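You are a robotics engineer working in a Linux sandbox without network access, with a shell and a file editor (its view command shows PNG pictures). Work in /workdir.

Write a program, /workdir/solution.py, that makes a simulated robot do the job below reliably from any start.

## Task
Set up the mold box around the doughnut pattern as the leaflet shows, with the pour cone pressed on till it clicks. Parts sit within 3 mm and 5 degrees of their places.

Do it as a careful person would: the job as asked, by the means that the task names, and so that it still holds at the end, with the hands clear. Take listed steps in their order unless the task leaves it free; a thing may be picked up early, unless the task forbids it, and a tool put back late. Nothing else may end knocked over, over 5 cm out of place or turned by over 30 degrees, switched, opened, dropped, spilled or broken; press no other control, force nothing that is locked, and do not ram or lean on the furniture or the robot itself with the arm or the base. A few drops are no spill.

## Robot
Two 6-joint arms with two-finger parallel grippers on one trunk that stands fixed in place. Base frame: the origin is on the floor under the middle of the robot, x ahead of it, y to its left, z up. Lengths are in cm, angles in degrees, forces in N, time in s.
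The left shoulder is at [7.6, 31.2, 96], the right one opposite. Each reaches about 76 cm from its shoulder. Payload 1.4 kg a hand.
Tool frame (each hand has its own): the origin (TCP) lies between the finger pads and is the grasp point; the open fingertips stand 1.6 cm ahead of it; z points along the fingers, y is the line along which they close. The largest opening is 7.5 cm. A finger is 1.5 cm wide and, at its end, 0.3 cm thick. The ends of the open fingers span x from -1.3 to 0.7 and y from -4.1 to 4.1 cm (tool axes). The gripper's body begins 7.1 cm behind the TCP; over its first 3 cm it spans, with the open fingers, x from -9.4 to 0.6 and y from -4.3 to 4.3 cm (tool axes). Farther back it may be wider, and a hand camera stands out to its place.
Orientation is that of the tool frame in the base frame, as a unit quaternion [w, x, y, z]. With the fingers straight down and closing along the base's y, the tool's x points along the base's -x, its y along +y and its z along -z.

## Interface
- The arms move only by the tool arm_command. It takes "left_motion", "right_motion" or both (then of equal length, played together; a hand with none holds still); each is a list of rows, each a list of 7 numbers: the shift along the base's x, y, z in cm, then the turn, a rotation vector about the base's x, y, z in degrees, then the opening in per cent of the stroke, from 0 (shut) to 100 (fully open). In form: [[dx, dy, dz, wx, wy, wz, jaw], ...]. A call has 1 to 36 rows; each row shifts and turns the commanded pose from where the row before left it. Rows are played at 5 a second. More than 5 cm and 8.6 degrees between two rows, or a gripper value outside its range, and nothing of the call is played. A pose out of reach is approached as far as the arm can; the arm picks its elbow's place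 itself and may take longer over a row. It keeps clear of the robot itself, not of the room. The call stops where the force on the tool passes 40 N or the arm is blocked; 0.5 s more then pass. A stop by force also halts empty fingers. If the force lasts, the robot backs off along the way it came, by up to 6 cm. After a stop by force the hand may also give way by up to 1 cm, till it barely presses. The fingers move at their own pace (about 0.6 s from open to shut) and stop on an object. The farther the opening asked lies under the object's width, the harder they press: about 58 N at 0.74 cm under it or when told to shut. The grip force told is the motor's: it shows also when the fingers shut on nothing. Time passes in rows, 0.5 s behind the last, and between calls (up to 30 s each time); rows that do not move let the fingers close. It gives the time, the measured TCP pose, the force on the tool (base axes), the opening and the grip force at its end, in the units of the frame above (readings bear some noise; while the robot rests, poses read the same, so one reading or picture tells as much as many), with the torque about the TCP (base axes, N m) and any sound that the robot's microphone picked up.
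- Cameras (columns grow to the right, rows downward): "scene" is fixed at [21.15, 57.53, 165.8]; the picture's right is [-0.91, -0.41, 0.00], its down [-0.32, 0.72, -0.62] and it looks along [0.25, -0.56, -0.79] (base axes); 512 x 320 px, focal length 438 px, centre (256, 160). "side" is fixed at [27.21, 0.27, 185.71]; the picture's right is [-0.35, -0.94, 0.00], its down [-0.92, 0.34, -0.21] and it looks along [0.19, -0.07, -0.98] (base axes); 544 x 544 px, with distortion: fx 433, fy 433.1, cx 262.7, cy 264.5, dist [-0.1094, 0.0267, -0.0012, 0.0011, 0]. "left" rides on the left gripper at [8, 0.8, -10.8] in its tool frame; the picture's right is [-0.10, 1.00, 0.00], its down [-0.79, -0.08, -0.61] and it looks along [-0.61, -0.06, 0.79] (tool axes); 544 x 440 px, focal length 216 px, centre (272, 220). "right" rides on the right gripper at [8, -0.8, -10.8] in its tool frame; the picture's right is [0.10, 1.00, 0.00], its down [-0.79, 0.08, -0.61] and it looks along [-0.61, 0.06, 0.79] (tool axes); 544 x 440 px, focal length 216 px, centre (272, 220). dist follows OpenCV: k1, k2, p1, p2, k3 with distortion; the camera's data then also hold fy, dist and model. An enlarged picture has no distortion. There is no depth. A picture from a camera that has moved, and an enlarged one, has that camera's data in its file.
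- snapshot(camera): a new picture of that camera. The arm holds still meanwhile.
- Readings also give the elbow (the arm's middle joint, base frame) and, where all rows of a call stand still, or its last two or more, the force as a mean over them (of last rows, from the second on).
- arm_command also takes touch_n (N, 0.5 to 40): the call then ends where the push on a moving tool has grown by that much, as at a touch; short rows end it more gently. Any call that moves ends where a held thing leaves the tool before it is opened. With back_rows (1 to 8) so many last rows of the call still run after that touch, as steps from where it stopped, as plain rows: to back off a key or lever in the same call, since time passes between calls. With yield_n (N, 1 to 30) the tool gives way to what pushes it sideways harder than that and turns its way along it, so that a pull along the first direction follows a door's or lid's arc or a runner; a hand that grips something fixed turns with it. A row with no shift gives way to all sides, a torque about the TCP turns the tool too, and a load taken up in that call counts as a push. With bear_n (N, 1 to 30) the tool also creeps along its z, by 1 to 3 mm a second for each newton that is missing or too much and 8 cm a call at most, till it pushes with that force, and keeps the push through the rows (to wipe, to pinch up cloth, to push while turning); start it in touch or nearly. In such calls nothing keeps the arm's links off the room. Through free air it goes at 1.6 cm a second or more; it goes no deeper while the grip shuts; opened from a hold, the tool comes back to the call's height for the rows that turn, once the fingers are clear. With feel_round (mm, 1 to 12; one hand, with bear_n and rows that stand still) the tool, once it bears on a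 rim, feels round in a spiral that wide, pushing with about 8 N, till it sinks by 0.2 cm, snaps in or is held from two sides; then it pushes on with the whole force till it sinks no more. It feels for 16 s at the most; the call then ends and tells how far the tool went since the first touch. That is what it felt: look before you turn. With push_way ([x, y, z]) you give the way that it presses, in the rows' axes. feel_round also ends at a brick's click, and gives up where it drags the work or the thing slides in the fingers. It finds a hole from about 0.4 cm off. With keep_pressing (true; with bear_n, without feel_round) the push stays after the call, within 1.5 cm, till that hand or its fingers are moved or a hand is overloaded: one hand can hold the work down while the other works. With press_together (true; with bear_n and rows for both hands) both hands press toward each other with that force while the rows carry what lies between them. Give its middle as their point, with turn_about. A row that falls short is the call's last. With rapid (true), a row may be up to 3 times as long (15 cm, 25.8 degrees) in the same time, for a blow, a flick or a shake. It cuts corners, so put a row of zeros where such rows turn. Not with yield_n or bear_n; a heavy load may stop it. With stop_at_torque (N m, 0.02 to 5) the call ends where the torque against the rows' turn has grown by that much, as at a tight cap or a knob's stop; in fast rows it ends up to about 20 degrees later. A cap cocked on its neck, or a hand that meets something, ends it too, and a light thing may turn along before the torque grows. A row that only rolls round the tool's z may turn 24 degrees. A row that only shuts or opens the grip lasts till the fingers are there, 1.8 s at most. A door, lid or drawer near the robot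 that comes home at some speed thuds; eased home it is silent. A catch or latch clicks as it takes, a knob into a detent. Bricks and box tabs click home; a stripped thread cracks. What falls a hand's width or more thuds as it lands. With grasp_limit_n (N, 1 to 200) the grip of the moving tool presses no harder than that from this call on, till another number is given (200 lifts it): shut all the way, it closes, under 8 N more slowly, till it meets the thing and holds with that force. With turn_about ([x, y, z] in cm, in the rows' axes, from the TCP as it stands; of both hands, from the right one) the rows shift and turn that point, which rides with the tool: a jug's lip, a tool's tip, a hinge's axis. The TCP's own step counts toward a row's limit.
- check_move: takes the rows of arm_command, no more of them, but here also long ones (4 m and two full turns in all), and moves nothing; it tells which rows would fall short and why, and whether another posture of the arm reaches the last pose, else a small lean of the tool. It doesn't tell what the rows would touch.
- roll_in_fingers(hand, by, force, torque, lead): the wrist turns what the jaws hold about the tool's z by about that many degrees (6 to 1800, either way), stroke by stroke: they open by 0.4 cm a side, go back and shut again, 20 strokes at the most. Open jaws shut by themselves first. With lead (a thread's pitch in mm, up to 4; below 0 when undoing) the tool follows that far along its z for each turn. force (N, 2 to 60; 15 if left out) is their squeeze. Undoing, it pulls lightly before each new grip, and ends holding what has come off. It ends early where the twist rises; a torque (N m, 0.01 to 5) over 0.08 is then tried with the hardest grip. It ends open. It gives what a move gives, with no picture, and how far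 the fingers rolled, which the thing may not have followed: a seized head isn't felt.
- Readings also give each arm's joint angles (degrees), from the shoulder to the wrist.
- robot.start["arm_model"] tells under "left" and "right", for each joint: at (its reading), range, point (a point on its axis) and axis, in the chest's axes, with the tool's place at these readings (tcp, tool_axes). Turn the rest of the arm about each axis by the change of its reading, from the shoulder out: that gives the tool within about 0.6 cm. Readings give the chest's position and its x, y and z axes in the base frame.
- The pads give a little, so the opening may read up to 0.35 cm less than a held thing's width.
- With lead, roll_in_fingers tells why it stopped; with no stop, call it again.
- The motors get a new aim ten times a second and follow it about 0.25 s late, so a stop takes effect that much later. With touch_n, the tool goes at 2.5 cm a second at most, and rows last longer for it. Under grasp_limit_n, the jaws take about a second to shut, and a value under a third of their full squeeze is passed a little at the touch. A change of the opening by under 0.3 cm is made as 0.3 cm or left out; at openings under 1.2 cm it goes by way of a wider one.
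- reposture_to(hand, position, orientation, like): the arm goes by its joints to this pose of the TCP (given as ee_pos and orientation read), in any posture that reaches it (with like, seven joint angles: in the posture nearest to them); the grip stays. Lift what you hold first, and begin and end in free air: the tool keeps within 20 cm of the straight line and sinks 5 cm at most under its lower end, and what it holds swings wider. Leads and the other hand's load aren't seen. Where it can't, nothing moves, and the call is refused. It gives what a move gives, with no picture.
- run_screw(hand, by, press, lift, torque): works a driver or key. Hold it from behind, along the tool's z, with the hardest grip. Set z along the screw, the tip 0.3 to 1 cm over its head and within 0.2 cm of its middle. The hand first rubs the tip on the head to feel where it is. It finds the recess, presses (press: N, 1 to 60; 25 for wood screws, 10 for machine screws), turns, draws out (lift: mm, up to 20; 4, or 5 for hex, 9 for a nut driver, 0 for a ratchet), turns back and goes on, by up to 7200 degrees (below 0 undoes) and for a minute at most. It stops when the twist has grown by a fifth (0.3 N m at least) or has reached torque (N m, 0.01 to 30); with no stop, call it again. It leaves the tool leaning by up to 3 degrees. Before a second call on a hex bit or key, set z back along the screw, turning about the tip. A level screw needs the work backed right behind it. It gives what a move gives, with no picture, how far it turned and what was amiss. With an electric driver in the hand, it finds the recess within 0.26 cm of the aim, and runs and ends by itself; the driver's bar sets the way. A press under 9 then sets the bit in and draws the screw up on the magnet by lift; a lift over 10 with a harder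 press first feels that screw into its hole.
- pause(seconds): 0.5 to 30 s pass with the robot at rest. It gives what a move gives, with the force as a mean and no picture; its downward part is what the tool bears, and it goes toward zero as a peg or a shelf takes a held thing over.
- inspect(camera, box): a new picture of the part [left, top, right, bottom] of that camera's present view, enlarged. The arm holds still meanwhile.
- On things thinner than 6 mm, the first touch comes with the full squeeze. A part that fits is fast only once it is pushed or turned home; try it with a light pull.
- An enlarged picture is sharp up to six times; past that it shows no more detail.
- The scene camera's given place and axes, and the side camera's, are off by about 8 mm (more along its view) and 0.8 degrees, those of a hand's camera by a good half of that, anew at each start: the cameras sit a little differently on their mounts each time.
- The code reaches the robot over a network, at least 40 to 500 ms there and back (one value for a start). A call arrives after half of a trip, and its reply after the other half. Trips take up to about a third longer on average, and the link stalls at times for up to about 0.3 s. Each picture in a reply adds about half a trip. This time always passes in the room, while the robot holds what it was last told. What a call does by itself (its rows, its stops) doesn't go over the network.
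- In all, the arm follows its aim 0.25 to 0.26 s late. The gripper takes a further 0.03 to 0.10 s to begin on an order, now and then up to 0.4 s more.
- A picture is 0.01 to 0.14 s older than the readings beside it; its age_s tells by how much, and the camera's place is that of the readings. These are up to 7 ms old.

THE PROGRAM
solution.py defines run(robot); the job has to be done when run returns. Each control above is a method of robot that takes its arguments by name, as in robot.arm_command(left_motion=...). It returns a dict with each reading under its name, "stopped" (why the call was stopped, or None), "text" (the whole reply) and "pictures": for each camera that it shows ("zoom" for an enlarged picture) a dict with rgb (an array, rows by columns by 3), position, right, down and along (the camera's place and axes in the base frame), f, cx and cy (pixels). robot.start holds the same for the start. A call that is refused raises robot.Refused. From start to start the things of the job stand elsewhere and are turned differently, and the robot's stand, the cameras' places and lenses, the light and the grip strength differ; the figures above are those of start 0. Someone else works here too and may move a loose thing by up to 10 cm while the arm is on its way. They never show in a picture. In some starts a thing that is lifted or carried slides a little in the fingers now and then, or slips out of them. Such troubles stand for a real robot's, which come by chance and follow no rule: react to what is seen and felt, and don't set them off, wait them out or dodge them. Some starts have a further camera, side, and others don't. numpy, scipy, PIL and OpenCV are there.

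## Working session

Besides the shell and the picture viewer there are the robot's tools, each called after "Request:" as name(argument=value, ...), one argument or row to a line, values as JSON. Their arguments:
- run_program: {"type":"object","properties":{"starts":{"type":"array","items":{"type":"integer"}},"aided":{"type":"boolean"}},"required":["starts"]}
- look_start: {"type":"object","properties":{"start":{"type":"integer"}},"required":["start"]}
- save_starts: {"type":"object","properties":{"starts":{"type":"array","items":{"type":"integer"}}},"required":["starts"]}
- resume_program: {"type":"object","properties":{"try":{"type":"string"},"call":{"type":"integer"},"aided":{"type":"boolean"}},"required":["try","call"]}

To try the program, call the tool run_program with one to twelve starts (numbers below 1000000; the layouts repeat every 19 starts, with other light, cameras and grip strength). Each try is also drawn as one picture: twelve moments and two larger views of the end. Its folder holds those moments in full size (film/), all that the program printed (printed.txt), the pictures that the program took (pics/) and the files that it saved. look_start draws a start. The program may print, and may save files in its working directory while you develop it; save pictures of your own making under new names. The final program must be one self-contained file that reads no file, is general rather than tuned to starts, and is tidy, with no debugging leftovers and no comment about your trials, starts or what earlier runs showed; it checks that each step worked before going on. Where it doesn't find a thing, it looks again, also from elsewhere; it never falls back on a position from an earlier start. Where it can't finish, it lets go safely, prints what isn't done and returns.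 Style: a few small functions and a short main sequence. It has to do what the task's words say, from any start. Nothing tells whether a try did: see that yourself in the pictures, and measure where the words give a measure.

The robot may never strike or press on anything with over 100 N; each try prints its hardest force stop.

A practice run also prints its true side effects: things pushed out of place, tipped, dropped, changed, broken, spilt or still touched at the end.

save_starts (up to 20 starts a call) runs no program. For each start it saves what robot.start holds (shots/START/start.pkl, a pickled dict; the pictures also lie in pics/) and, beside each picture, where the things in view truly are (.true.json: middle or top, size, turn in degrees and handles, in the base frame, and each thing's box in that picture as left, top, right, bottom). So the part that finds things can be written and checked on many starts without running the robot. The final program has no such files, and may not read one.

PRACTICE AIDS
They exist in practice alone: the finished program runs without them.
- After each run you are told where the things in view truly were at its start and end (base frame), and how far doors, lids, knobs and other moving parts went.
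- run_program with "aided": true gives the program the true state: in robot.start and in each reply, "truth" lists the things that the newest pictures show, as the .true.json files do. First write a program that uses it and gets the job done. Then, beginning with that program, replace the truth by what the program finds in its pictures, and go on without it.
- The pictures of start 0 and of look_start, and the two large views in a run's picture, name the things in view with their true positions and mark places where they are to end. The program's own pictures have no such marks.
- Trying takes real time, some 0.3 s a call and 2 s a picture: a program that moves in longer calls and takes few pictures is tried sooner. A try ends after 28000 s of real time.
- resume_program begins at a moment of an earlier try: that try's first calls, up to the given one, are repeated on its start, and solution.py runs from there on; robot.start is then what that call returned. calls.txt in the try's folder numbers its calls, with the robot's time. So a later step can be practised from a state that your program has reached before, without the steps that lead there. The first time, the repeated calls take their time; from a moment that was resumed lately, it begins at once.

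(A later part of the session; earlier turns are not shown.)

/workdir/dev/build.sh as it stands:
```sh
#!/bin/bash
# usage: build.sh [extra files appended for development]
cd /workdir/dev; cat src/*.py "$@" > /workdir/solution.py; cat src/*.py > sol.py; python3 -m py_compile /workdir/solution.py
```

```bash
cd /workdir/dev; cat src/80_handling.py src/90_main.py; cat debug.py m2.py m1.py; cat ck.sh
```

```text
# ---------------------------------------------------------------- choosing and taking parts

SQUEEZE = {"doughnut": 5, "cone": 200, "post": 200, "panel": 200}
PUSH = {"doughnut": 2, "cone": 4, "post": 4, "panel": 1.5}
STARTED = {"doughnut": (0.55, 0.55, 1.6), "cone": (0.5, 0.5, 0.75),      # offsets from the seat of a
           "post": (0.5, 0.5, 0.9), "panel": (0.8, 0.5, 5.2)}            # part that has found its way in
RESTS = {"doughnut": [(0.9, 0 * Y, [0])],        # ways to rest on the table: middle's height, turn, yaws
         "cone": [(1.8, 0 * Y, [0]), (1.43, 78.7 * Y, range(0, 360, 45))],
         "post": [(3.5, 0 * Y, [-20, 20]), (1.0, 90 * Y, range(0, 180, 30))],
         "panel": [(0.25, 90 * X, range(0, 180, 45))]}


def all_holds(bench, kind, rough=False):
    return [(arm, cost + 1.5 * sum(arm is used and norm(change(grip, old)) < 8
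                                   for used, old in bench.tried), grip)
            for arm in bench.arms for cost, grip in grips(kind, rough)]


def choose(bench, kind):
    """The part for the farthest free seat, picked so that the rest can be set too, and its plan."""
    parts, holds = [part for part in bench.loose if part.kind == kind], all_holds(bench, kind)
    if not parts:
        raise Trouble("no %s was found" % kind)
    takings = [stances(holds, kind, part.pose, STRAIGHT, bench.obstacles(part)) for part in parts]
    settings = [stances(holds, kind, seat, entries(kind), bench.obstacles())
                for seat in bench.free_seats(kind)]
    plans = [[best_transfer(holds, taking, setting) for taking in takings] for setting in settings]
    first = min(itertools.permutations(range(len(parts))), key=lambda order: sum(
        min(25 - 2 * turn, row[k].cost) for turn, (row, k) in enumerate(zip(plans, order))))[0]
    part, plan = parts[first], plans[0][first]
    if plan.cost > min(stance[0] for stance in settings[0]) + 4:
        plan = min([plan, *relays(bench, part, holds, settings[0])], key=lambda each: each.cost)
    if plan.cost == np.inf:
        raise Trouble("the %s is out of reach" % kind)
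    return part, plan


def resting_places(bench, part):
    """Poses in which a part can be left in the rack or on bare table."""
    spots = [pose([x, y, TABLE + height], Z * yaw) @ pose(turn=turn) @ pose(-Z * HEIGHT[part.kind] / 2)
             for x, y in bench.vacated + [part.middle[:2]]
             for height, turn, yaws in RESTS[part.kind] for yaw in yaws]
    spots += [bench.rack.pose @ slot for slot in RACK_SLOTS if part.kind == "panel"]
    return [spot for spot in spots
            if clearance(apply(raised(spot, 2), surface(part.shape, 0.5)), bench.obstacles(part)) > 0.6]


def relays(bench, part, holds, settings):
    """Plans to shift a part to a resting place from which it can go to its seat."""
    kind, obstacles = part.kind, bench.obstacles(part)
    rough = all_holds(bench, kind, rough=True)
    skews = (0, 8, -8) if kind in ("post", "panel") else (0,)
    if kind == "post" and 45 < tilt_of(part.pose) < 135:
        skews = (0, 15, -15, 30, -30, 45, -45, 58, -58)
    takings = stances(rough, kind, part.pose, STRAIGHT, obstacles, skews)
    rough, takings = ([each for each, taking in zip(table, takings) if taking[0] < np.inf]
                      for table in (rough, takings))
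    for spot in resting_places(bench, part) if rough else []:
        plan = best_transfer(rough, takings, stances(rough, kind, spot, STRAIGHT, obstacles))
        if plan.cost < np.inf:
            onward = best_transfer(holds, stances(holds, kind, spot, STRAIGHT, obstacles), settings)
            yield plan._replace(cost=plan.cost + 1 + min(onward.cost, 12))


def sighting(bench, arm, part, spread):
    """A part as the hand's camera shows it from where it is now, or None."""
    picture = arm.look()
    bench.align(arm, picture)
    hiding = bench.screens(part) + picture.hand + [Thing("slab", raised(bench.plate.pose, -0.2))]
    seen = best_fit(arm.zoom(picture, part.corners(), 35), part, spread, hiding, pose(part.middle))
    return seen if seen.support > 0.45 else None


def approach(bench, arm, part, grip):
    """Brings the open fingers around a part, measuring it anew on the way."""
    tool, narrow = part.pose @ grip, width(Thing(part.kind, inv(grip)))
    rise = (part.corners() - apply(tool, 1.6 * Z)) @ (backed(tool, 1) - tool)[:3, 3]
    arm.trim = np.eye(4)
    arm.jaw = min(STROKE, narrow + 2 * max(np.arange(0.9, 1.8, 0.2), key=lambda margin: min(
        margin, clearance(apply(tool, hand_points(narrow + 2 * margin)), bench.obstacles(part)) + 0.3)))
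    arm.travel(backed(tool, rise.max() + 2.5))
    for _ in range(2):
        seen = sighting(bench, arm, part, [0.6, 0.6, 0.5, 1.2, 1.2, 8])
        if seen is None:
            bench.loose.remove(part)
            raise Trouble("the %s is not where it was" % part.kind)
        arm.trim = raised(arm.trim, part.middle[2] - seen.middle[2])
        part.pose = slid(part, seen).pose
        arm.settle(backed(part.pose @ grip, rise.max() + 1.5), 0.2)
    arm.move(part.pose @ grip, pace=1.0)
    arm.shiver([part.pose @ grip] * 8, 0.5, fade=True)


def take(bench, part, plan):
    """Picks a part up."""
    arm, grip, reach = plan.arm, plan.grip, inv(part.pose) @ plan.start @ plan.grip
    bench.park(bench.partner(arm))
    approach(bench, arm, part, reach)
    miss = change(np.eye(4), inv(arm.tool) @ part.pose @ reach)
    if norm(miss[:3]) > 1.2:
        raise Trouble("the fingers did not get to the %s" % part.kind)
    held = Thing(part.kind, changed(np.eye(4), miss * [1, 0, 1, 0, 1, 0]) @ inv(grip))
    bench.loose.remove(part)
    arm.grip(0, SQUEEZE[part.kind])
    if not 0.6 * width(held) < arm.gap < width(held) + (0.3 if plan.stages else 0.6):
        raise Trouble("the grasp missed the %s" % part.kind)
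    bench.vacated.append(part.middle[:2])
    arm.held = held
    arm.move(backed(arm.tool, 2.5), pace=0.8)


def see_held(arm, picture):
    """Measures how the part lies in the fingers, where it may have slid or swung."""
    guess, fits = arm.load[0], []
    zoom = arm.zoom(picture, guess.corners(), 35)
    for swing in (0, 10, -10, 22, -22):
        swung = guess.moved(arm.tool @ pose(turn=Y * swing) @ inv(arm.tool))
        fits.append(best_fit(zoom, swung, [0.5, 0.05, 0.5, 0.3, 5, 0.3], picture.hand, arm.tool))
        if fits[-1].support > 0.72:
            break
    seen = max(fits, key=lambda found: found.support - 0.05 * (found is not fits[0]))
    if seen.support > 0.5:
        arm.held.pose = inv(arm.tool) @ seen.pose


# ---------------------------------------------------------------- setting parts

def offset_from(arm, frame):
    return apply(inv(frame), arm.load[0].place)


def take_aim(bench, arm, frame):
    """Holds the part at a pose, and measures the plate and the part from there."""
    arm.move(arm.carrying(frame))
    arm.settle(arm.carrying(frame), 0.15)
    picture = arm.look()
    bench.align(arm, picture, 0.12) or bench.align(arm, picture, 0.4)
    see_held(arm, picture)


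def enter(arm, seat, stages):
    """Leads the held part through the stages; gives the last one in the base frame."""
    stages = [(rows, seat @ frame, seat[:3, :3] @ push) for rows, frame, push in stages]
    arm.move(arm.carrying(stages[0][1]))
    arm.settle(arm.carrying(stages[0][1]))
    arm.guide(*stages, size=0.4)
    return stages[-1]


def lower(arm, stage, goal, force):
    """Lowers the held part from a stage to a pose, step by step; tells whether it has followed."""
    for frame in between(stage[1], goal, int(norm(change(stage[1], goal)[:3]) / 1.3) + 1):
        arm.guide(stage, stage := (7, frame, -Z * force))
        if arm.load[0].place[2] > frame[2, 3] + 0.7:
            return False
    return True


def click_home(arm, seat):
    """Presses the cone down, harder each time, till it clicks."""
    for force in (10, 15, 20, 26, 32, 38):
        if not arm.clicked:
            arm.guide((0, seat, -Z * (force - 6)), (4, seat, -Z * force), size=0.2)
    return arm.clicked


def let_go(arm):
    """Eases off, opens the fingers and draws the hand clear."""
    arm.shiver([arm.tool] * 5, 0.3, fade=True)
    arm.held = None
    arm.grip(min(STROKE, arm.gap + 1.5))
    arm.move(backed(arm.tool, 4), pace=1.0)


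def put_down(bench, arm, spot):
    """Leaves the held part at a resting place."""
    part = Thing(arm.held.kind, spot)
    arm.travel(arm.carrying(raised(spot, 3)))
    take_aim(bench, arm, raised(spot, 2))
    arm.settle(arm.carrying(raised(spot, 2)))
    lower(arm, (0, raised(spot, 2), 0 * Z), spot, 2)
    let_go(arm)
    bench.loose.append(part)


def set_in(bench, arm, seat, stages, last):
    """Brings the held part into its seat and lets go of it; each new attempt is a little aside."""
    kind, aside = arm.held.kind, np.zeros(3)
    above = raised(seat @ stages[0][1], 1.3)
    arm.travel(raised(arm.carrying(above), 2) @ pose(-3 * Z))
    picture = arm.look()
    if not (bench.align(arm, picture) or bench.align(arm, picture, 0.9)):
        raise Trouble("the base plate is not where it was")
    for steps in (0, 1, 0, -1, 2, -2):
        take_aim(bench, arm, above)
        arm.clicked = False
        stage = enter(arm, seat @ pose(steps * aside), stages)
        offset = offset_from(arm, seat)
        if ((np.abs(offset) < STARTED[kind]).all() and lower(arm, stage, seat @ last, PUSH[kind])
                and (kind != "cone" or click_home(arm, seat))):
            return let_go(arm)
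        aside = aside if aside.any() else -np.sign(offset) * [0.2, 0.1, 0]
        arm.move(raised(arm.tool, max(1.2, above[2, 3] - arm.load[0].place[2] - 1)), pace=0.5)
    raise Trouble("the %s did not go in" % kind)


def check_seated(bench, arm, part):
    """Looks whether a part has stayed in its seat. For the cone, the click has told."""
    if part.kind != "cone":
        seen = sighting(bench, arm, part, [0.25, 0.25, 0.5, 0.7, 0.7, 1])
        if seen is None or norm(seen.middle - part.middle) > 0.45:
            raise Trouble("the %s is not in its seat" % part.kind)


def advance(bench, kind):
    """Moves one part of a kind to its seat, or at least to where it can be taken better."""
    part, plan = choose(bench, kind)
    bench.tried.append((plan.arm, plan.grip))
    take(bench, part, plan)
    if plan.stages:
        set_in(bench, plan.arm, plan.goal, plan.stages, plan.last)
        check_seated(bench, plan.arm, Thing(kind, plan.goal))
        bench.mounted.append(Thing(kind, plan.goal))
        bench.tried = []
    else:
        put_down(bench, plan.arm, plan.goal)


def put_back(bench, arm):
    """Leaves the held part at the handiest resting place."""
    part, hold = arm.load[0], [(arm, 0, inv(arm.held.pose))]
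    arm.move(raised(arm.tool, 2), pace=0.6)
    rated = [stances(hold, part.kind, spot, STRAIGHT, bench.obstacles())[0]
             for spot in resting_places(bench, part)]
    cost, spot, *_ = min(rated, key=lambda stance: stance[0], default=(np.inf, None))
    if cost == np.inf:
        raise Trouble("there is no place to leave the %s" % part.kind)
    put_down(bench, arm, spot)


def withdraw(bench, arm):
    """Sets down whatever is still in the fingers, right below them, and parks the arm."""
    for part in arm.load:
        lower(arm, (0, part.pose, 0 * Z), raised(part.pose, TABLE - part.corners()[:, 2].min()), 1)
    if arm.jaw == 0:
        let_go(arm)
    bench.park(arm)


# ---------------------------------------------------------------- the job

ROUNDS = 10                      # how often to look afresh after a setback
ATTEMPTS = 8                     # how often to pick parts up for one seat


def worked(step, *arguments):
    """Runs a step and tells whether it went through."""
    try:
        step(*arguments)
    except Trouble as trouble:
        print("Setback: %s." % trouble)
        return False
    return True


def assemble(bench):
    """Looks what is there and sets the remaining parts in the leaflet's order."""
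    bench.survey()
    for kind in HEIGHT:
        while bench.free_seats(kind):
            if len(bench.tried) >= ATTEMPTS:
                raise Trouble("the %s could not be set" % kind)
            advance(bench, kind)


def clear_hands(bench):
    for arm in sorted(bench.arms, key=lambda arm: arm.tool[2, 3]):
        if arm.held:
            worked(put_back, bench, arm)
        worked(withdraw, bench, arm) or worked(withdraw, bench, arm)


def run(robot):
    bench = Bench(robot)
    for _ in range(ROUNDS):
        done = worked(assemble, bench)
        clear_hands(bench)
        if done or len(bench.tried) >= ATTEMPTS:
            break
    left = ["%d x %s" % (len(bench.free_seats(kind)), kind) for kind in HEIGHT if bench.free_seats(kind)]
    print("Not done. Still to be set: %s." % ", ".join(left) if left else "The mold box is set up.")
import pickle, time, os
np.set_printoptions(precision=2,suppress=True,linewidth=200)
_fit=fit; DBG={'n':0,'on':True}
def overlay(pic,things,others=()):
    im=np.clip(pic.rgb*130,0,255).astype(np.uint8)
    for k,t in enumerate(things):
        P,N=outline(pic,t,[o for o in others if o is not t])
        for u in pic.project(P): cv2.circle(im,tuple(int(v) for v in np.round(u*16)),10,((255,0,0),(0,255,0))[k%2],-1,cv2.LINE_AA,4)
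    return im
def fit(picture,thing,spread,others=(),span=12,pivot=None,riders=()):
    r=_fit(picture,thing,spread,others,span,pivot,riders)
    if DBG['on']:
        DBG['n']+=1; os.makedirs('fits',exist_ok=True); name='fits/%03d_%s'%(DBG['n'],thing.kind)
        G=[r]+[t.moved(r.pose@inv(thing.pose)) for t in riders]; im=overlay(picture,G,list(others)+G); cv2.putText(im,'%d %s %.2f %d'%(DBG['n'],thing.kind,r.support,r.count),(4,18),0,0.6,(255,255,0),2)
        cv2.imwrite(name+'.jpg',im[...,::-1],[1,92])
        P=thing.pose if pivot is None else pivot
        if DBG.get('all'): print('  fit',DBG['n'],thing.kind,'%.2f'%r.support,int(r.count),'sw %.1f'%r.swell,change(np.eye(4),inv(P)@r.pose@inv(thing.pose)@P))
    return r
def quiet(f):
    def g(*a,**k):
        was=DBG['on']; DBG['on']=False
        try: return f(*a,**k)
        finally: DBG['on']=was
    return g
Bench.survey=quiet(Bench.survey)
def showplan(p):
    c,a,g,s,e=p
    return 'NONE' if a is None else f"{a.side} cost {c:.1f} tilt {180-tilt_of(g):.0f} along {g[0,3]:.1f} heading {yaw_of(s):.0f}>{yaw_of(e):.0f}"
def tail(arm): 
    t=arm.reply['text']; i=t.find('clock'); return t[:i][:300].replace('\n',' ')
class Proxy:
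    def __init__(s,r,n=0): s.r=r; s.n=n; s.start=r.start; s.Refused=r.Refused; s.log=open('replies.txt','w')
    def __getattr__(s,k):
        def f(**a):
            s.n+=1; x=getattr(s.r,k)(**a)
            if k not in('snapshot','inspect'): s.log.write(f'--- {s.n} {k}\n'+x['text']+'\n'); s.log.flush()
            return x
        return f
def checkpoint(b,name,**extra):
    T=lambda L:[(t.kind,t.pose) for t in L]
    d=dict(plate=b.plate.pose,loose=T(b.loose),mounted=T(b.mounted),fixtures=T([b.rack]+b.clutter),vacated=b.vacated,extra=extra,n=b.arms[0].robot.n,
           arms=[{k:((v.kind,v.pose) if k=='held' and v else v) for k,v in a.__dict__.items() if k not in('robot','reply')} for a in b.arms])
    pickle.dump(d,open(f'ck_{name}.pkl','wb')); None
def restore(robot,blob):
    import base64; d=pickle.loads(base64.b64decode(blob)); b=Bench.__new__(Bench); robot.n=d['n']
    b.plate=Thing('plate',d['plate']); b.arms=[]
    for k in('loose','mounted','fixtures'): setattr(b,k,[Thing(*t) for t in d[k]])
    b.rack,*b.clutter=b.fixtures
    b.tried=[]; b.surveys=1; b.vacated=d.get('vacated',[])
    if 'vacated' not in d: b.mounted=[t.moved(b.plate.pose) for t in b.mounted]
    for f in d['arms']:
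        a=Arm.__new__(Arm); a.sag=np.zeros(6); a.held=None; a.clicked=False; a.__dict__.update(f); a.robot=robot; a.held=a.held and Thing(*a.held); b.arms.append(a)
    return b,d['extra']
def tail(arm):
    return ' '.join(l for l in arm.reply['text'].split('\n') if not l.startswith(('left','right','chest','clock')))[:330]
_send=Arm.send; SENDS=[]
def send(s,*a,**k):
    r=_send(s,*a,**k); SENDS.append((s.side,s.base,s.aim,s.reading,s.reply[s.side+'_ft_force'],np.array(s.reply[s.side+'_wrist_torque']),s.reply[s.side+'_joint angles'],s.sag.copy())); pickle.dump(SENDS,open('sends.pkl','wb')); return r
Arm.send=send

_best_fit=best_fit
def best_fit(picture,thing,spread,others,pivot=None):
    was=DBG['on']; DBG['on']=False; r=_best_fit(picture,thing,spread,others,pivot); DBG['on']=was
    DBG['n']+=1; os.makedirs('fits',exist_ok=True); name='fits/%03d_%s'%(DBG['n'],thing.kind)
    im=overlay(picture,[r],others); cv2.putText(im,'%d %s %.2f %d'%(DBG['n'],thing.kind,r.support,r.count),(4,18),0,0.6,(255,255,0),2); cv2.imwrite(name+'.jpg',im[...,::-1],[1,90])
    P=thing.pose if pivot is None else pivot; d=change(np.eye(4),inv(P)@r.pose@inv(thing.pose)@P)
    if DBG.get('all'): print('  bfit',DBG['n'],thing.kind,'held' if pivot is not None else '','%.2f'%r.support,int(r.count),d.round(1))
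    pickle.dump((picture.data,picture.camera,picture.data['rgb'][5,5]/picture.rgb[5,5],(thing.kind,thing.pose),spread,[(o.kind,o.pose) for o in others],pivot),open(name+'.pkl','wb'))
    return r
def log(*a):
    print(*a,file=open('log.txt','a'))
    if DBG.get('loud'): print(*a)
def showplan(p):
    if p.cost>99: return 'NONE'
    return f"{p.arm.side[0]}{p.cost:.1f} t{180-tilt_of(p.grip):.0f} a{p.grip[0,3]:.0f} h{yaw_of(p.start@p.grip@pose(turn=Y*180)):.0f}>{yaw_of(p.goal@p.grip@pose(turn=Y*180)):.0f} {p.start[:2,3].round(0)}>{p.goal[:2,3].round(0)}"+(' L%.0f'%tilt_of(p.last) if tilt_of(p.last)>1 else '')+('' if p.stages else ' RELAY')
_choose=choose
def choose(b,kind):
    r=_choose(b,kind); log('#%d'%b.arms[0].robot.n,kind,showplan(r[1])); return r
_enter=enter
def enter(arm,seat,stages):
    r=_enter(arm,seat,stages); o=offset_from(arm,seat); k=arm.held.kind
    if True: log('  entered',o,(abs(o)<STARTED[k]).all())
    return r
_let_go=let_go
def let_go(arm):
    if arm.held: log('  letgo z %.2f'%arm.load[0].place[2])
    _let_go(arm)
_sighting=sighting
def sighting(b,arm,part,spread):
    r=_sighting(b,arm,part,spread); log('  seated' if spread[0]<.3 else '  seen',None if r is None else ((r.middle-part.middle).round(2),'%.2f'%r.support)); return r
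_align=Bench.align
def align(b,arm,picture,doubt=0.3):
    t=arm.tool; r=_align(b,arm,picture,doubt)
    import sys; who=sys._getframe(1).f_code.co_name
    if who!='sighting' or not r: log('    align',who,doubt,r and change(t,arm.tool).round(1))
    return r
Bench.align=align
_advance=advance
def advance(b,kind):
    checkpoint(b,'%d'%b.arms[0].robot.n)
    try: _advance(b,kind)
    except Trouble as e:
        print('#%d'%b.arms[0].robot.n,end=' '); log('TROUBLE',b.arms[0].robot.n,e); checkpoint(b,'t%d'%b.arms[0].robot.n); raise
_survey=Bench.survey; SKIP=[]
def survey(b):
    if SKIP: SKIP.pop(); return
    DBG['surveys']=DBG.get('surveys',0)+1
    if DBG['surveys']>DBG.get('max',4): raise SystemExit
    if b.surveys: checkpoint(b,'s%d'%b.arms[0].robot.n)
    _survey(b); log('survey',len(b.loose),len(b.mounted),[(t.kind,t.middle.round(1),round(tilt_of(t.pose))) for t in b.loose if 1<tilt_of(t.pose)<179])
Bench.survey=survey
_Bench=Bench; _run=run
def run(robot):
    global Bench
    robot=Proxy(robot)
    if 'BLOBS' in globals():
        import base64
        def gap(item):
            d=pickle.loads(base64.b64decode(item[1])); return sum(norm(a['reading'][:3,3]-robot.start[a['side']+'_ee_pos']) for a in d['arms'])
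        BLOBNAME,BLOB=min(BLOBS,key=gap)
        b,x=restore(robot,BLOB); Bench=lambda r:b
        if not BLOBNAME.startswith(('t','s')): SKIP.append(1)
    try: _run(robot)
    except SystemExit: print('dev stop')
#!/bin/bash
# usage: ck.sh run:name ... -> blob.py
echo "BLOBS=[" > /workdir/dev/blob.py
for a in "$@"; do r=${a%:*}; n=${a#*:}
echo "('$n','$(base64 -w0 /workdir/runs/$r/ck_$n.pkl)')," >> /workdir/dev/blob.py
python3 -c "import pickle;print('$r call',pickle.load(open('/workdir/runs/$r/ck_$n.pkl','rb'))['n'])"
done
echo "]" >> /workdir/dev/blob.py
```

```bash
cd /workdir/dev; ./build.sh debug.py m2.py m1.py; wc /workdir/solution.py
```

```text
 1614  9429 77358 /workdir/solution.py
```

Request:
run_program(
  starts=[76,77,78,79,81,82,84,86,88,89,91,92],
)

```text
start 76: the program ran to its end; ended at 1536 s after 597 calls; force stops 0; side effects: none; picture: runs/044_start76/film.png
truly, at the start (base frame, cm): doughnut pattern middle [42.8, -25.4, 74.9], turned 26.0 degrees; corner post middle [49.6, 17.4, 77.5], turned -23.0 degrees; corner post middle [66.3, 2.8, 77.5], turned -17.0 degrees; corner post middle [55.7, -13.7, 77.5], turned 31.0 degrees; corner post middle [45.2, -13.8, 77.5], turned -169.0 degrees; mold panel middle [59.6, 33.9, 77.3], turned -23.0 degrees; mold panel middle [58.2, 30.5, 77.3], turned -23.0 degrees; mold panel middle [56.8, 27.2, 77.3], turned -23.0 degrees; mold panel middle [55.4, 23.9, 77.3], turned -23.0 degrees; pour cone middle [46.2, -7.8, 75.8], turned 124.0 degrees; letter c block middle [41.8, -43.5, 75.6], turned -90.0 degrees; letter a block middle [41.8, -36.0, 75.6], turned -90.0 degrees; display sign middle [49.8, 61.2, 83.5], turned -180.0 degrees; letter t block middle [50.3,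 -43.5, 75.6], turned -90.0 degrees; letter m block middle [50.3, -36.0, 75.6], turned -90.0 degrees; tube lid middle [40.8, 71.0, 74.7], turned 180.0 degrees
truly, at the end (base frame, cm): doughnut pattern middle [53.0, 5.5, 77.1], turned 58.0 degrees; corner post middle [46.8, -0.5, 78.3], turned -90.0 degrees; corner post middle [46.8, 11.5, 78.3], turned 0.0 degrees; corner post middle [58.8, -0.5, 78.3], turned 0.0 degrees; corner post middle [58.8, 11.5, 78.3], turned -90.0 degrees; mold panel middle [46.9, 5.4, 79.0], turned -90.0 degrees; mold panel middle [52.9, 11.4, 79.0], turned 0.0 degrees; mold panel middle [52.9, -0.6, 79.0], turned 0.0 degrees; mold panel middle [58.8, 5.4, 79.0], turned -90.0 degrees; pour cone middle [52.8, 5.5, 79.8], turned 156.0 degrees; letter c block middle [41.8, -43.5, 75.6], turned -90.0 degrees; letter a block middle [41.8, -36.0, 75.6], turned -90.0 degrees; display sign middle [49.8, 61.2, 83.5], turned -180.0 degrees; letter t block middle [50.3, -43.5, 75.6], turned -90.0 degrees; letter m block middle [50.3, -36.0, 75.6], turned -90.0 degrees; sign rest middle [49.8, 61.5, 75.0], turned -90.0 degrees
#175 Setback: the post slipped out of the fingers.
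#254 Setback: the post is not where it was.
The mold box is set up.

start 77: the program ran to its end; ended at 1196 s after 470 calls; force stops 0; side effects: none; picture: runs/044_start77/film.png
truly, at the start (base frame, cm): doughnut pattern middle [40.6, -13.9, 74.9], turned 172.0 degrees; corner post middle [55.5, -11.6, 77.5], turned 19.0 degrees; corner post middle [46.8, 13.9, 77.5], turned -45.0 degrees; corner post middle [48.4, -33.2, 77.5], turned 8.0 degrees; corner post middle [33.9, -27.9, 77.5], turned -176.0 degrees; mold panel middle [56.1, 24.6, 77.3], turned 6.0 degrees; mold panel middle [56.5, 21.0, 77.3], turned 6.0 degrees; mold panel middle [56.9, 17.5, 77.3], turned 6.0 degrees; mold panel middle [57.3, 13.9, 77.3], turned 6.0 degrees; pour cone middle [38.5, -32.7, 75.8], turned -54.0 degrees; display sign middle [44.8, 56.2, 83.5], turned 180.0 degrees; sign rest middle [44.8, 56.5, 75.0], turned -90.0 degrees; tube lid middle [35.8, 66.0, 74.7], turned 180.0 degrees; mold base middle [47.8, 0.5, 76.5], turned -90.0 degrees; tube lid middle [44.6, 66.0, 74.7], turned 180.0 degrees; ballast weight middle [35.8, 75.0, 75.4], turned 180.0 degrees
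truly, at the end (base frame, cm): doughnut pattern middle [47.9, 0.5, 77.1], turned 176.0 degrees; corner post middle [41.8, -5.5, 78.3], turned 0.0 degrees; corner post middle [41.8, 6.5, 78.3], turned 0.0 degrees; corner post middle [53.8, -5.5, 78.3], turned 0.0 degrees; corner post middle [53.8, 6.5, 78.3], turned -90.0 degrees; mold panel middle [53.8, 0.5, 79.0], turned -90.0 degrees; mold panel middle [41.8, 0.5, 79.0], turned -90.0 degrees; mold panel middle [47.9, 6.5, 79.0], turned -1.0 degrees; mold panel middle [47.9, -5.6, 79.0], turned 0.0 degrees; pour cone middle [47.8, 0.5, 79.8], turned -34.0 degrees; display sign middle [44.8, 56.2, 83.5], turned 180.0 degrees; letter a block middle [36.8, -41.0, 75.6], turned -90.0 degrees; letter c block middle [36.8, -48.5, 75.6], turned -90.0 degrees; letter m block middle [45.3, -41.0, 75.6], turned -90.0 degrees; letter t block middle [45.3, -48.5, 75.6], turned -90.0 degrees; sign rest middle [44.8, 56.5, 75.0], turned -90.0 degrees
#103 Setback: the cone is not where it was.
The mold box is set up.

start 78: the program ran to its end; ended at 1168 s after 467 calls; force stops 0; side effects: none; picture: runs/044_start78/film.png
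truly, at the start (base frame, cm): doughnut pattern middle [42.0, -29.5, 74.9], turned 135.0 degrees; corner post middle [51.9, -33.7, 77.5], turned 177.0 degrees; corner post middle [37.6, -38.8, 77.5], turned -33.0 degrees; corner post middle [32.7, -15.4, 77.5], turned 12.0 degrees; corner post middle [46.7, -41.2, 77.5], turned -86.0 degrees; mold panel middle [57.7, 17.7, 77.3], turned -30.0 degrees; mold panel middle [55.9, 14.5, 77.3], turned -30.0 degrees; mold panel middle [54.2, 11.4, 77.3], turned -30.0 degrees; mold panel middle [52.4, 8.3, 77.3], turned -30.0 degrees; pour cone middle [64.0, -33.4, 75.8], turned -81.0 degrees; display sign middle [44.8, 46.2, 83.5], turned -180.0 degrees; sign rest middle [44.8, 46.5, 75.0], turned -90.0 degrees; tube lid middle [35.8, 56.0, 74.7], turned 180.0 degrees; tube lid middle [44.6, 56.0, 74.7], turned 180.0 degrees; letter a block middle [36.8, -51.0, 75.6], turned -90.0 degrees; ballast weight middle [35.8, 65.0, 75.4], turned -180.0 degrees
truly, at the end (base frame, cm): doughnut pattern middle [47.9, -9.5, 77.1], turned 165.0 degrees; corner post middle [53.8, -15.5, 78.3], turned -180.0 degrees; corner post middle [41.8, -15.5, 78.3], turned 0.0 degrees; corner post middle [41.8, -3.5, 78.3], turned 90.0 degrees; corner post middle [53.8, -3.5, 78.3], turned -90.0 degrees; mold panel middle [41.8, -9.6, 79.0], turned -90.0 degrees; mold panel middle [47.9, -3.5, 79.0], turned -1.0 degrees; mold panel middle [47.9, -15.5, 79.0], turned 0.0 degrees; mold panel middle [53.8, -9.4, 79.0], turned -90.0 degrees; pour cone middle [47.8, -9.5, 79.8], turned -22.0 degrees; display sign middle [44.8, 46.2, 83.5], turned -180.0 degrees; letter a block middle [36.8, -51.0, 75.6], turned -90.0 degrees; letter c block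 middle [36.8, -58.5, 75.6], turned -90.0 degrees; sign rest middle [44.8, 46.5, 75.0], turned -90.0 degrees; letter m block middle [45.3, -51.0, 75.6], turned -90.0 degrees; tube lid middle [35.8, 56.0, 74.7], turned 180.0 degrees
#353 Setback: the panel is not in its seat.
The mold box is set up.

start 79: the program ran to its end; ended at 982 s after 405 calls; force stops 0; side effects: none; picture: runs/044_start79/film.png
truly, at the start (base frame, cm): doughnut pattern middle [40.2, -33.2, 74.9], turned 97.0 degrees; corner post middle [36.5, -12.5, 77.5], turned 146.0 degrees; corner post middle [50.8, -23.2, 77.5], turned 47.0 degrees; corner post middle [44.3, -13.5, 77.5], turned 179.0 degrees; corner post middle [50.4, -31.8, 77.5], turned -25.0 degrees; mold panel middle [51.7, 27.4, 77.3], turned 12.0 degrees; mold panel middle [52.4, 23.9, 77.3], turned 12.0 degrees; mold panel middle [53.2, 20.4, 77.3], turned 12.0 degrees; mold panel middle [53.9, 16.9, 77.3], turned 12.0 degrees; pour cone middle [56.8, -28.2, 75.8], turned -119.0 degrees; display sign middle [44.8, 56.2, 83.5], turned 180.0 degrees; letter a block middle [36.8, -41.0, 75.6], turned -90.0 degrees; letter m block middle [45.3, -41.0, 75.6], turned -90.0 degrees; sign rest middle [44.8, 56.5, 75.0], turned -90.0 degrees; letter c block middle [36.8, -48.5, 75.6], turned -90.0 degrees; mold base middle [47.8, 0.5, 76.5], turned -90.0 degrees
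truly, at the end (base frame, cm): doughnut pattern middle [48.0, 0.5, 77.1], turned 150.0 degrees; corner post middle [53.8, 6.5, 78.3], turned 180.0 degrees; corner post middle [41.8, 6.5, 78.3], turned 90.0 degrees; corner post middle [41.8, -5.5, 78.3], turned -180.0 degrees; corner post middle [53.8, -5.5, 78.3], turned -1.0 degrees; mold panel middle [53.8, 0.6, 79.0], turned -90.0 degrees; mold panel middle [41.7, 0.5, 79.0], turned -90.0 degrees; mold panel middle [47.8, -5.6, 79.0], turned 0.0 degrees; mold panel middle [47.8, 6.5, 79.0], turned 0.0 degrees; pour cone middle [47.8, 0.5, 79.8], turned -78.0 degrees; letter a block middle [36.8, -41.0, 75.6], turned -90.0 degrees; letter c block middle [36.8, -48.5, 75.6], turned -90.0 degrees; letter m block middle [45.3, -41.0, 75.6], turned -90.0 degrees; display sign middle [44.8, 56.2, 83.5], turned 180.0 degrees; letter t block middle [45.3, -48.5, 75.6], turned -90.0 degrees; brass thumb nut middle [53.8, -46.0, 74.7], turned 180.0 degrees
The mold box is set up.

start 81: the program ran to its end; ended at 1017 s after 371 calls; force stops 0; side effects: none; picture: runs/044_start81/film.png
truly, at the start (base frame, cm): doughnut pattern middle [37.6, -14.9, 74.9], turned 162.0 degrees; corner post middle [57.3, -29.2, 77.5], turned -46.0 degrees; corner post middle [60.7, -3.4, 77.5], turned 61.0 degrees; corner post middle [44.5, -26.1, 77.5], turned -128.0 degrees; corner post middle [46.2, -12.4, 77.5], turned -135.0 degrees; mold panel middle [58.9, 26.4, 77.3], turned -14.0 degrees; mold panel middle [58.0, 22.9, 77.3], turned -14.0 degrees; mold panel middle [57.1, 19.4, 77.3], turned -14.0 degrees; mold panel middle [56.3, 15.9, 77.3], turned -14.0 degrees; pour cone middle [46.2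, -18.6, 75.8], turned 137.0 degrees; letter c block middle [36.8, -48.5, 75.6], turned -90.0 degrees; letter a block middle [36.8, -41.0, 75.6], turned -90.0 degrees; display sign middle [44.8, 56.2, 83.5], turned 180.0 degrees; letter t block middle [45.3, -48.5, 75.6], turned -90.0 degrees; letter m block middle [45.3, -41.0, 75.6], turned -90.0 degrees; sign rest middle [44.8, 56.5, 75.0], turned -90.0 degrees
truly, at the end (base frame, cm): doughnut pattern middle [47.9, 0.5, 77.1], turned 166.0 degrees; corner post middle [53.8, -5.5, 78.3], turned -1.0 degrees; corner post middle [41.8, -5.5, 78.3], turned 0.0 degrees; corner post middle [41.8, 6.5, 78.3], turned -90.0 degrees; corner post middle [53.8, 6.5, 78.3], turned -90.0 degrees; mold panel middle [41.9, 0.5, 79.0], turned -90.0 degrees; mold panel middle [47.8, 6.5, 79.0], turned -1.0 degrees; mold panel middle [53.8, 0.5, 79.0], turned -90.0 degrees; mold panel middle [47.9, -5.5, 79.0], turned 0.0 degrees; pour cone middle [47.8, 0.5, 79.8], turned 97.0 degrees; display sign middle [44.8, 56.2, 83.5], turned 180.0 degrees; letter a block middle [36.8, -41.0, 75.6], turned -90.0 degrees; letter c block middle [36.8, -48.5, 75.6], turned -90.0 degrees; letter m block middle [45.3, -41.0, 75.6], turned -90.0 degrees; sign rest middle [44.8, 56.5, 75.0], turned -90.0 degrees; letter t block middle [45.3, -48.5, 75.6], turned -90.0 degrees
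The mold box is set up.

start 82: the program ran to its end; ended at 1051 s after 420 calls; force stops 0; side effects: none; picture: runs/044_start82/film.png
truly, at the start (base frame, cm): doughnut pattern middle [37.0, -8.7, 74.9], turned 12.0 degrees; corner post middle [70.8, 4.4, 77.5], turned -114.0 degrees; corner post middle [60.3, -26.2, 77.5], turned -176.0 degrees; corner post middle [46.0, -23.0, 77.5], turned 17.0 degrees; corner post middle [52.9, -18.6, 77.5], turned 67.0 degrees; mold panel middle [46.0, 24.0, 77.3], turned 33.0 degrees; mold panel middle [47.9, 21.0, 77.3], turned 33.0 degrees; mold panel middle [49.9, 17.9, 77.3], turned 33.0 degrees; mold panel middle [51.8, 14.9, 77.3], turned 33.0 degrees; pour cone middle [45.3, -12.0, 75.8], turned 102.0 degrees; letter c block middle [46.8, -48.5, 75.6], turned -90.0 degrees; letter a block middle [46.8, -41.0, 75.6], turned -90.0 degrees; display sign middle [54.8, 56.2, 83.5], turned 180.0 degrees; tube lid middle [45.8, 66.0, 74.7], turned 180.0 degrees; letter t block middle [55.3, -48.5, 75.6], turned -90.0 degrees; sign rest middle [54.8, 56.5, 75.0], turned -90.0 degrees
truly, at the end (base frame, cm): doughnut pattern middle [57.7, 0.4, 77.1], turned 34.0 degrees; corner post middle [63.8, 6.5, 78.3], turned -89.0 degrees; corner post middle [51.8, -5.5, 78.3], turned -180.0 degrees; corner post middle [63.8, -5.5, 78.3], turned 0.0 degrees; corner post middle [51.8, 6.5, 78.3], turned 90.0 degrees; mold panel middle [57.7, 6.5, 79.0], turned -1.0 degrees; mold panel middle [51.8, 0.6, 79.0], turned -90.0 degrees; mold panel middle [63.8, 0.5, 79.0], turned 90.0 degrees; mold panel middle [57.9, -5.5, 79.0], turned 0.0 degrees; pour cone middle [57.8, 0.5, 79.8], turned 121.0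 degrees; display sign middle [54.8, 56.2, 83.5], turned 180.0 degrees; letter a block middle [46.8, -41.0, 75.6], turned -90.0 degrees; letter c block middle [46.8, -48.5, 75.6], turned -90.0 degrees; sign rest middle [54.8, 56.5, 75.0], turned -90.0 degrees; tube lid middle [45.8, 66.0, 74.7], turned 180.0 degrees; slotted block middle [48.9, 19.5, 74.8], turned -57.0 degrees
The mold box is set up.

start 84: the program ran to its end; ended at 1050 s after 414 calls; force stops 0; side effects: none; picture: runs/044_start84/film.png
truly, at the start (base frame, cm): doughnut pattern middle [41.8, -28.7, 74.9], turned -129.0 degrees; corner post middle [52.7, 21.4, 77.5], turned -146.0 degrees; corner post middle [38.7, -14.9, 77.5], turned 0.0 degrees; corner post middle [61.1, -10.7, 77.5], turned 55.0 degrees; corner post middle [61.0, -22.4, 77.5], turned -153.0 degrees; mold panel middle [45.0, 29.5, 77.3], turned -22.0 degrees; mold panel middle [43.6, 26.1, 77.3], turned -22.0 degrees; mold panel middle [42.3, 22.8, 77.3], turned -22.0 degrees; mold panel middle [41.0, 19.4, 77.3], turned -22.0 degrees; pour cone middle [35.9, -8.5, 75.8], turned -140.0 degrees; letter a block middle [41.8, -36.0, 75.6], turned -90.0 degrees; display sign middle [49.8, 61.2, 83.5], turned 180.0 degrees; letter m block middle [50.3, -36.0, 75.6], turned -90.0 degrees; slotted block middle [43.0, 24.5, 74.8], turned -112.0 degrees; letter c block middle [41.8, -43.5, 75.6], turned -90.0 degrees; sign rest middle [49.8, 61.5, 75.0], turned -90.0 degrees
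truly, at the end (base frame, cm): doughnut pattern middle [52.9, 5.5, 77.1], turned -105.0 degrees; corner post middle [58.8, 11.5, 78.3], turned 180.0 degrees; corner post middle [46.8, 11.5, 78.3], turned 90.0 degrees; corner post middle [58.8, -0.5, 78.3], turned 0.0 degrees; corner post middle [46.8, -0.5, 78.3], turned 180.0 degrees; mold panel middle [46.8, 5.4, 79.0], turned -90.0 degrees; mold panel middle [52.9, -0.6, 79.0], turned 0.0 degrees; mold panel middle [52.8, 11.5, 79.0], turned 0.0 degrees; mold panel middle [58.8, 5.6, 79.0], turned -90.0 degrees; pour cone middle [52.8, 5.5, 79.8], turned -116.0 degrees; letter c block middle [41.8, -43.5, 75.6], turned -90.0 degrees; letter a block middle [41.8, -36.0, 75.6], turned -90.0 degrees; letter t block middle [50.3, -43.5, 75.6], turned -90.0 degrees; letter m block middle [50.3, -36.0, 75.6], turned -90.0 degrees; slotted block middle [43.1, 24.7, 74.8], turned -112.0 degrees; display sign middle [49.8, 61.2, 83.5], turned 180.0 degrees
The mold box is set up.

start 86: the program ran to its end; ended at 964 s after 392 calls; force stops 0; side effects: none; picture: runs/044_start86/film.png
truly, at the start (base frame, cm): doughnut pattern middle [42.1, -27.4, 74.9], turned -147.0 degrees; corner post middle [42.8, -16.0, 77.5], turned -100.0 degrees; corner post middle [55.2, -25.2, 77.5], turned 14.0 degrees; corner post middle [56.0, -14.7, 77.5], turned 107.0 degrees; corner post middle [74.8, -15.6, 77.5], turned -144.0 degrees; mold panel middle [46.8, 33.4, 77.3], turned -11.0 degrees; mold panel middle [46.1, 29.9, 77.3], turned -11.0 degrees; mold panel middle [45.3, 26.4, 77.3], turned -11.0 degrees; mold panel middle [44.6, 22.8, 77.3], turned -11.0 degrees; pour cone middle [49.7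, -14.3, 75.8], turned -19.0 degrees; letter c block middle [41.8, -43.5, 75.6], turned -90.0 degrees; letter a block middle [41.8, -36.0, 75.6], turned -90.0 degrees; slotted block middle [45.7, 28.1, 74.8], turned -101.0 degrees; mold base middle [52.8, 5.5, 76.5], turned -90.0 degrees; letter t block middle [50.3, -43.5, 75.6], turned -90.0 degrees; letter m block middle [50.3, -36.0, 75.6], turned -90.0 degrees
truly, at the end (base frame, cm): doughnut pattern middle [52.9, 5.5, 77.1], turned -101.0 degrees; corner post middle [58.8, 11.5, 78.3], turned -90.0 degrees; corner post middle [46.8, 11.5, 78.3], turned 90.0 degrees; corner post middle [58.8, -0.5, 78.3], turned 88.0 degrees; corner post middle [46.8, -0.5, 78.3], turned -180.0 degrees; mold panel middle [46.8, 5.5, 79.0], turned -90.0 degrees; mold panel middle [52.8, 11.5, 79.0], turned -1.0 degrees; mold panel middle [52.8, -0.5, 79.0], turned 0.0 degrees; mold panel middle [58.8, 5.6, 79.0], turned -91.0 degrees; pour cone middle [52.8, 5.5, 79.8], turned 10.0 degrees; letter c block middle [41.8, -43.5, 75.6], turned -90.0 degrees; letter a block middle [41.8, -36.0, 75.6], turned -90.0 degrees; letter t block middle [50.3, -43.5, 75.6], turned -90.0 degrees; letter m block middle [50.3, -36.0, 75.6], turned -90.0 degrees; display sign middle [49.8, 61.2, 83.5], turned 180.0 degrees; slotted block middle [45.7, 28.4, 74.8], turned -101.0 degrees
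The mold box is set up.

start 88: the program ran to its end; ended at 856 s after 370 calls; force stops 0; side effects: none; picture: runs/044_start88/film.png
truly, at the start (base frame, cm): doughnut pattern middle [57.8, -14.4, 74.9], turned 176.0 degrees; corner post middle [41.5, -18.9, 77.5], turned -42.0 degrees; corner post middle [47.7, -17.8, 77.5], turned -126.0 degrees; corner post middle [54.2, -24.2, 77.5], turned -134.0 degrees; corner post middle [33.5, -18.8, 77.5], turned 49.0 degrees; mold panel middle [57.3, 23.7, 77.3], turned -27.0 degrees; mold panel middle [55.7, 20.5, 77.3], turned -27.0 degrees; mold panel middle [54.0, 17.3, 77.3], turned -27.0 degrees; mold panel middle [52.4, 14.0, 77.3], turned -27.0 degrees; pour cone middle [31.0, -6.0, 75.8], turned -99.0 degrees; letter c block middle [36.8, -48.5, 75.6], turned -90.0 degrees; letter a block middle [36.8, -41.0, 75.6], turned -90.0 degrees; display sign middle [44.8, 56.2, 83.5], turned 180.0 degrees; letter t block middle [45.3, -48.5, 75.6], turned -90.0 degrees; letter m block middle [45.3, -41.0, 75.6], turned -90.0 degrees; sign rest middle [44.8, 56.5, 75.0], turned -90.0 degrees
truly, at the end (base frame, cm): doughnut pattern middle [47.9, 0.6, 77.1], turned -169.0 degrees; corner post middle [53.8, 6.5, 78.3], turned 0.0 degrees; corner post middle [41.8, -5.5, 78.3], turned -90.0 degrees; corner post middle [53.8, -5.5, 78.3], turned 180.0 degrees; corner post middle [41.8, 6.5, 78.3], turned 90.0 degrees; mold panel middle [41.8, 0.5, 79.0], turned -90.0 degrees; mold panel middle [47.9, 6.5, 79.0], turned -1.0 degrees; mold panel middle [47.9, -5.5, 79.0], turned 0.0 degrees; mold panel middle [53.8, 0.6, 79.0], turned -90.0 degrees; pour cone middle [47.8, 0.5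, 79.8], turned -80.0 degrees; letter a block middle [36.8, -41.0, 75.6], turned -90.0 degrees; letter c block middle [36.8, -48.5, 75.6], turned -90.0 degrees; display sign middle [44.8, 56.2, 83.5], turned 180.0 degrees; letter m block middle [45.3, -41.0, 75.6], turned -90.0 degrees; letter t block middle [45.3, -48.5, 75.6], turned -90.0 degrees; sign rest middle [44.8, 56.5, 75.0], turned -90.0 degrees
The mold box is set up.

start 89: the program ran to its end; ended at 1146 s after 415 calls; force stops 0; side effects: none; picture: runs/044_start89/film.png
truly, at the start (base frame, cm): doughnut pattern middle [40.9, -23.2, 74.9], turned 51.0 degrees; corner post middle [62.0, -11.6, 77.5], turned -48.0 degrees; corner post middle [55.6, -20.9, 77.5], turned 44.0 degrees; corner post middle [56.2, -25.3, 77.5], turned -24.0 degrees; corner post middle [57.3, -12.3, 77.5], turned 96.0 degrees; mold panel middle [38.3, 31.2, 77.3], turned 16.0 degrees; mold panel middle [39.3, 27.7, 77.3], turned 16.0 degrees; mold panel middle [40.2, 24.3, 77.3], turned 16.0 degrees; mold panel middle [41.2, 20.8, 77.3], turned 16.0 degrees; pour cone middle [48.8, -7.8, 75.8], turned 178.0 degrees; slotted block middle [39.7, 26.0, 74.8], turned -74.0 degrees; letter c block middle [41.8, -43.5, 75.6], turned -90.0 degrees; letter a block middle [41.8, -36.0, 75.6], turned -90.0 degrees; mold base middle [52.8, 5.5, 76.5], turned -90.0 degrees; letter t block middle [50.3, -43.5, 75.6], turned -90.0 degrees; letter m block middle [50.3, -36.0, 75.6], turned -90.0 degrees
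truly, at the end (base frame, cm): doughnut pattern middle [52.7, 5.5, 77.1], turned 64.0 degrees; corner post middle [46.8, -0.5, 78.3], turned -90.0 degrees; corner post middle [58.8, 11.5, 78.3], turned 0.0 degrees; corner post middle [58.8, -0.5, 78.3], turned -91.0 degrees; corner post middle [46.8, 11.5, 78.3], turned 90.0 degrees; mold panel middle [46.8, 5.4, 79.0], turned -91.0 degrees; mold panel middle [52.8, 11.5, 79.0], turned -1.0 degrees; mold panel middle [58.8, 5.4, 79.0], turned -90.0 degrees; mold panel middle [52.7, -0.5, 79.0], turned 0.0 degrees; pour cone middle [52.8, 5.5, 79.8], turned -166.0 degrees; letter a block middle [41.8, -36.0, 75.6], turned -90.0 degrees; letter c block middle [41.8, -43.5, 75.6], turned -90.0 degrees; display sign middle [49.8, 61.2, 83.5], turned 180.0 degrees; slotted block middle [39.7, 26.0, 74.8], turned -74.0 degrees; letter m block middle [50.3, -36.0, 75.6], turned -90.0 degrees; letter t block middle [50.3, -43.5, 75.6], turned -90.0 degrees
The mold box is set up.

start 91: the program ran to its end; ended at 1555 s after 606 calls; force stops 0; side effects: none; picture: runs/044_start91/film.png
truly, at the start (base frame, cm): doughnut pattern middle [55.5, -23.9, 74.9], turned 28.0 degrees; corner post middle [67.5, 9.5, 77.5], turned 147.0 degrees; corner post middle [48.3, -11.1, 77.5], turned 7.0 degrees; corner post middle [34.7, -10.6, 77.5], turned 40.0 degrees; corner post middle [47.8, -4.2, 77.5], turned 97.0 degrees; mold panel middle [55.2, 38.3, 77.3], turned -36.0 degrees; mold panel middle [53.1, 35.4, 77.3], turned -36.0 degrees; mold panel middle [51.0, 32.5, 77.3], turned -36.0 degrees; mold panel middle [48.9, 29.6, 77.3], turned -36.0 degrees; pour cone middle [68.8, -12.4,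 75.8], turned -64.0 degrees; letter c block middle [41.8, -38.5, 75.6], turned -90.0 degrees; letter a block middle [41.8, -31.0, 75.6], turned -90.0 degrees; letter t block middle [50.3, -38.5, 75.6], turned -90.0 degrees; letter m block middle [50.3, -31.0, 75.6], turned -90.0 degrees; display sign middle [49.8, 66.2, 83.5], turned 180.0 degrees; printing bed middle [50.8, -60.0, 75.9], turned -90.0 degrees
truly, at the end (base frame, cm): doughnut pattern middle [52.8, 10.4, 77.1], turned 77.0 degrees; corner post middle [58.8, 4.5, 78.3], turned -180.0 degrees; corner post middle [58.8, 16.5, 78.3], turned 90.0 degrees; corner post middle [46.8, 16.5, 78.3], turned 90.0 degrees; corner post middle [46.8, 4.4, 78.3], turned 90.0 degrees; mold panel middle [46.9, 10.4, 79.0], turned -90.0 degrees; mold panel middle [52.8, 16.5, 79.0], turned 0.0 degrees; mold panel middle [52.8, 4.4, 79.0], turned 0.0 degrees; mold panel middle [58.8, 10.4, 79.0], turned -91.0 degrees; pour cone middle [52.8, 10.5, 79.8], turned -32.0 degrees; letter c block middle [41.8, -38.5, 75.6], turned -90.0 degrees; letter a block middle [41.8, -31.0, 75.6], turned -90.0 degrees; letter t block middle [50.3, -38.5, 75.6], turned -90.0 degrees; letter m block middle [50.3, -31.0, 75.6], turned -90.0 degrees; slotted block middle [52.6, 34.8, 74.8], turned -126.0 degrees; display sign middle [49.8, 66.2, 83.5], turned 180.0 degrees
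#426 Setback: the panel did not go in.
The mold box is set up.

start 92: the program ran to its end; ended at 1161 s after 408 calls; force stops 0; side effects: none; picture: runs/044_start92/film.png
truly, at the start (base frame, cm): doughnut pattern middle [37.1, 16.8, 74.9], turned 125.0 degrees; corner post middle [54.3, -29.4, 77.5], turned 135.0 degrees; corner post middle [55.1, -19.3, 77.5], turned -149.0 degrees; corner post middle [40.0, -13.2, 77.5], turned -172.0 degrees; corner post middle [42.3, -27.7, 77.5], turned -50.0 degrees; mold panel middle [55.8, 25.9, 77.3], turned 11.0 degrees; mold panel middle [56.5, 22.3, 77.3], turned 11.0 degrees; mold panel middle [57.2, 18.8, 77.3], turned 11.0 degrees; mold panel middle [57.9, 15.3, 77.3], turned 11.0 degrees; pour cone middle [40.2, -22.6, 75.8], turned -91.0 degrees; letter c block middle [36.8, -48.5, 75.6], turned -90.0 degrees; letter a block middle [36.8, -41.0, 75.6], turned -90.0 degrees; display sign middle [44.8, 56.2, 83.5], turned 180.0 degrees; letter t block middle [45.3, -48.5, 75.6], turned -90.0 degrees; letter m block middle [45.3, -41.0, 75.6], turned -90.0 degrees; tube lid middle [35.8, 66.0, 74.7], turned 180.0 degrees
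truly, at the end (base frame, cm): doughnut pattern middle [47.9, 0.5, 77.1], turned 114.0 degrees; corner post middle [53.8, -5.5, 78.3], turned 180.0 degrees; corner post middle [41.8, -5.5, 78.3], turned -180.0 degrees; corner post middle [41.8, 6.5, 78.3], turned -180.0 degrees; corner post middle [53.8, 6.5, 78.3], turned -90.0 degrees; mold panel middle [53.8, 0.5, 79.0], turned -90.0 degrees; mold panel middle [41.9, 0.6, 79.0], turned -90.0 degrees; mold panel middle [47.9, 6.5, 79.0], turned -1.0 degrees; mold panel middle [47.9, -5.5, 79.0], turned 0.0 degrees; pour cone middle [47.8, 0.5, 79.8], turned 15.0 degrees; display sign middle [44.8, 56.2, 83.5], turned 180.0 degrees; letter a block middle [36.8, -41.0, 75.6], turned -90.0 degrees; letter c block middle [36.8, -48.5, 75.6], turned -90.0 degrees; letter m block middle [45.3, -41.0, 75.6], turned -90.0 degrees; letter t block middle [45.3, -48.5, 75.6], turned -90.0 degrees; sign rest middle [44.8, 56.5, 75.0], turned -90.0 degrees
The mold box is set up.
```

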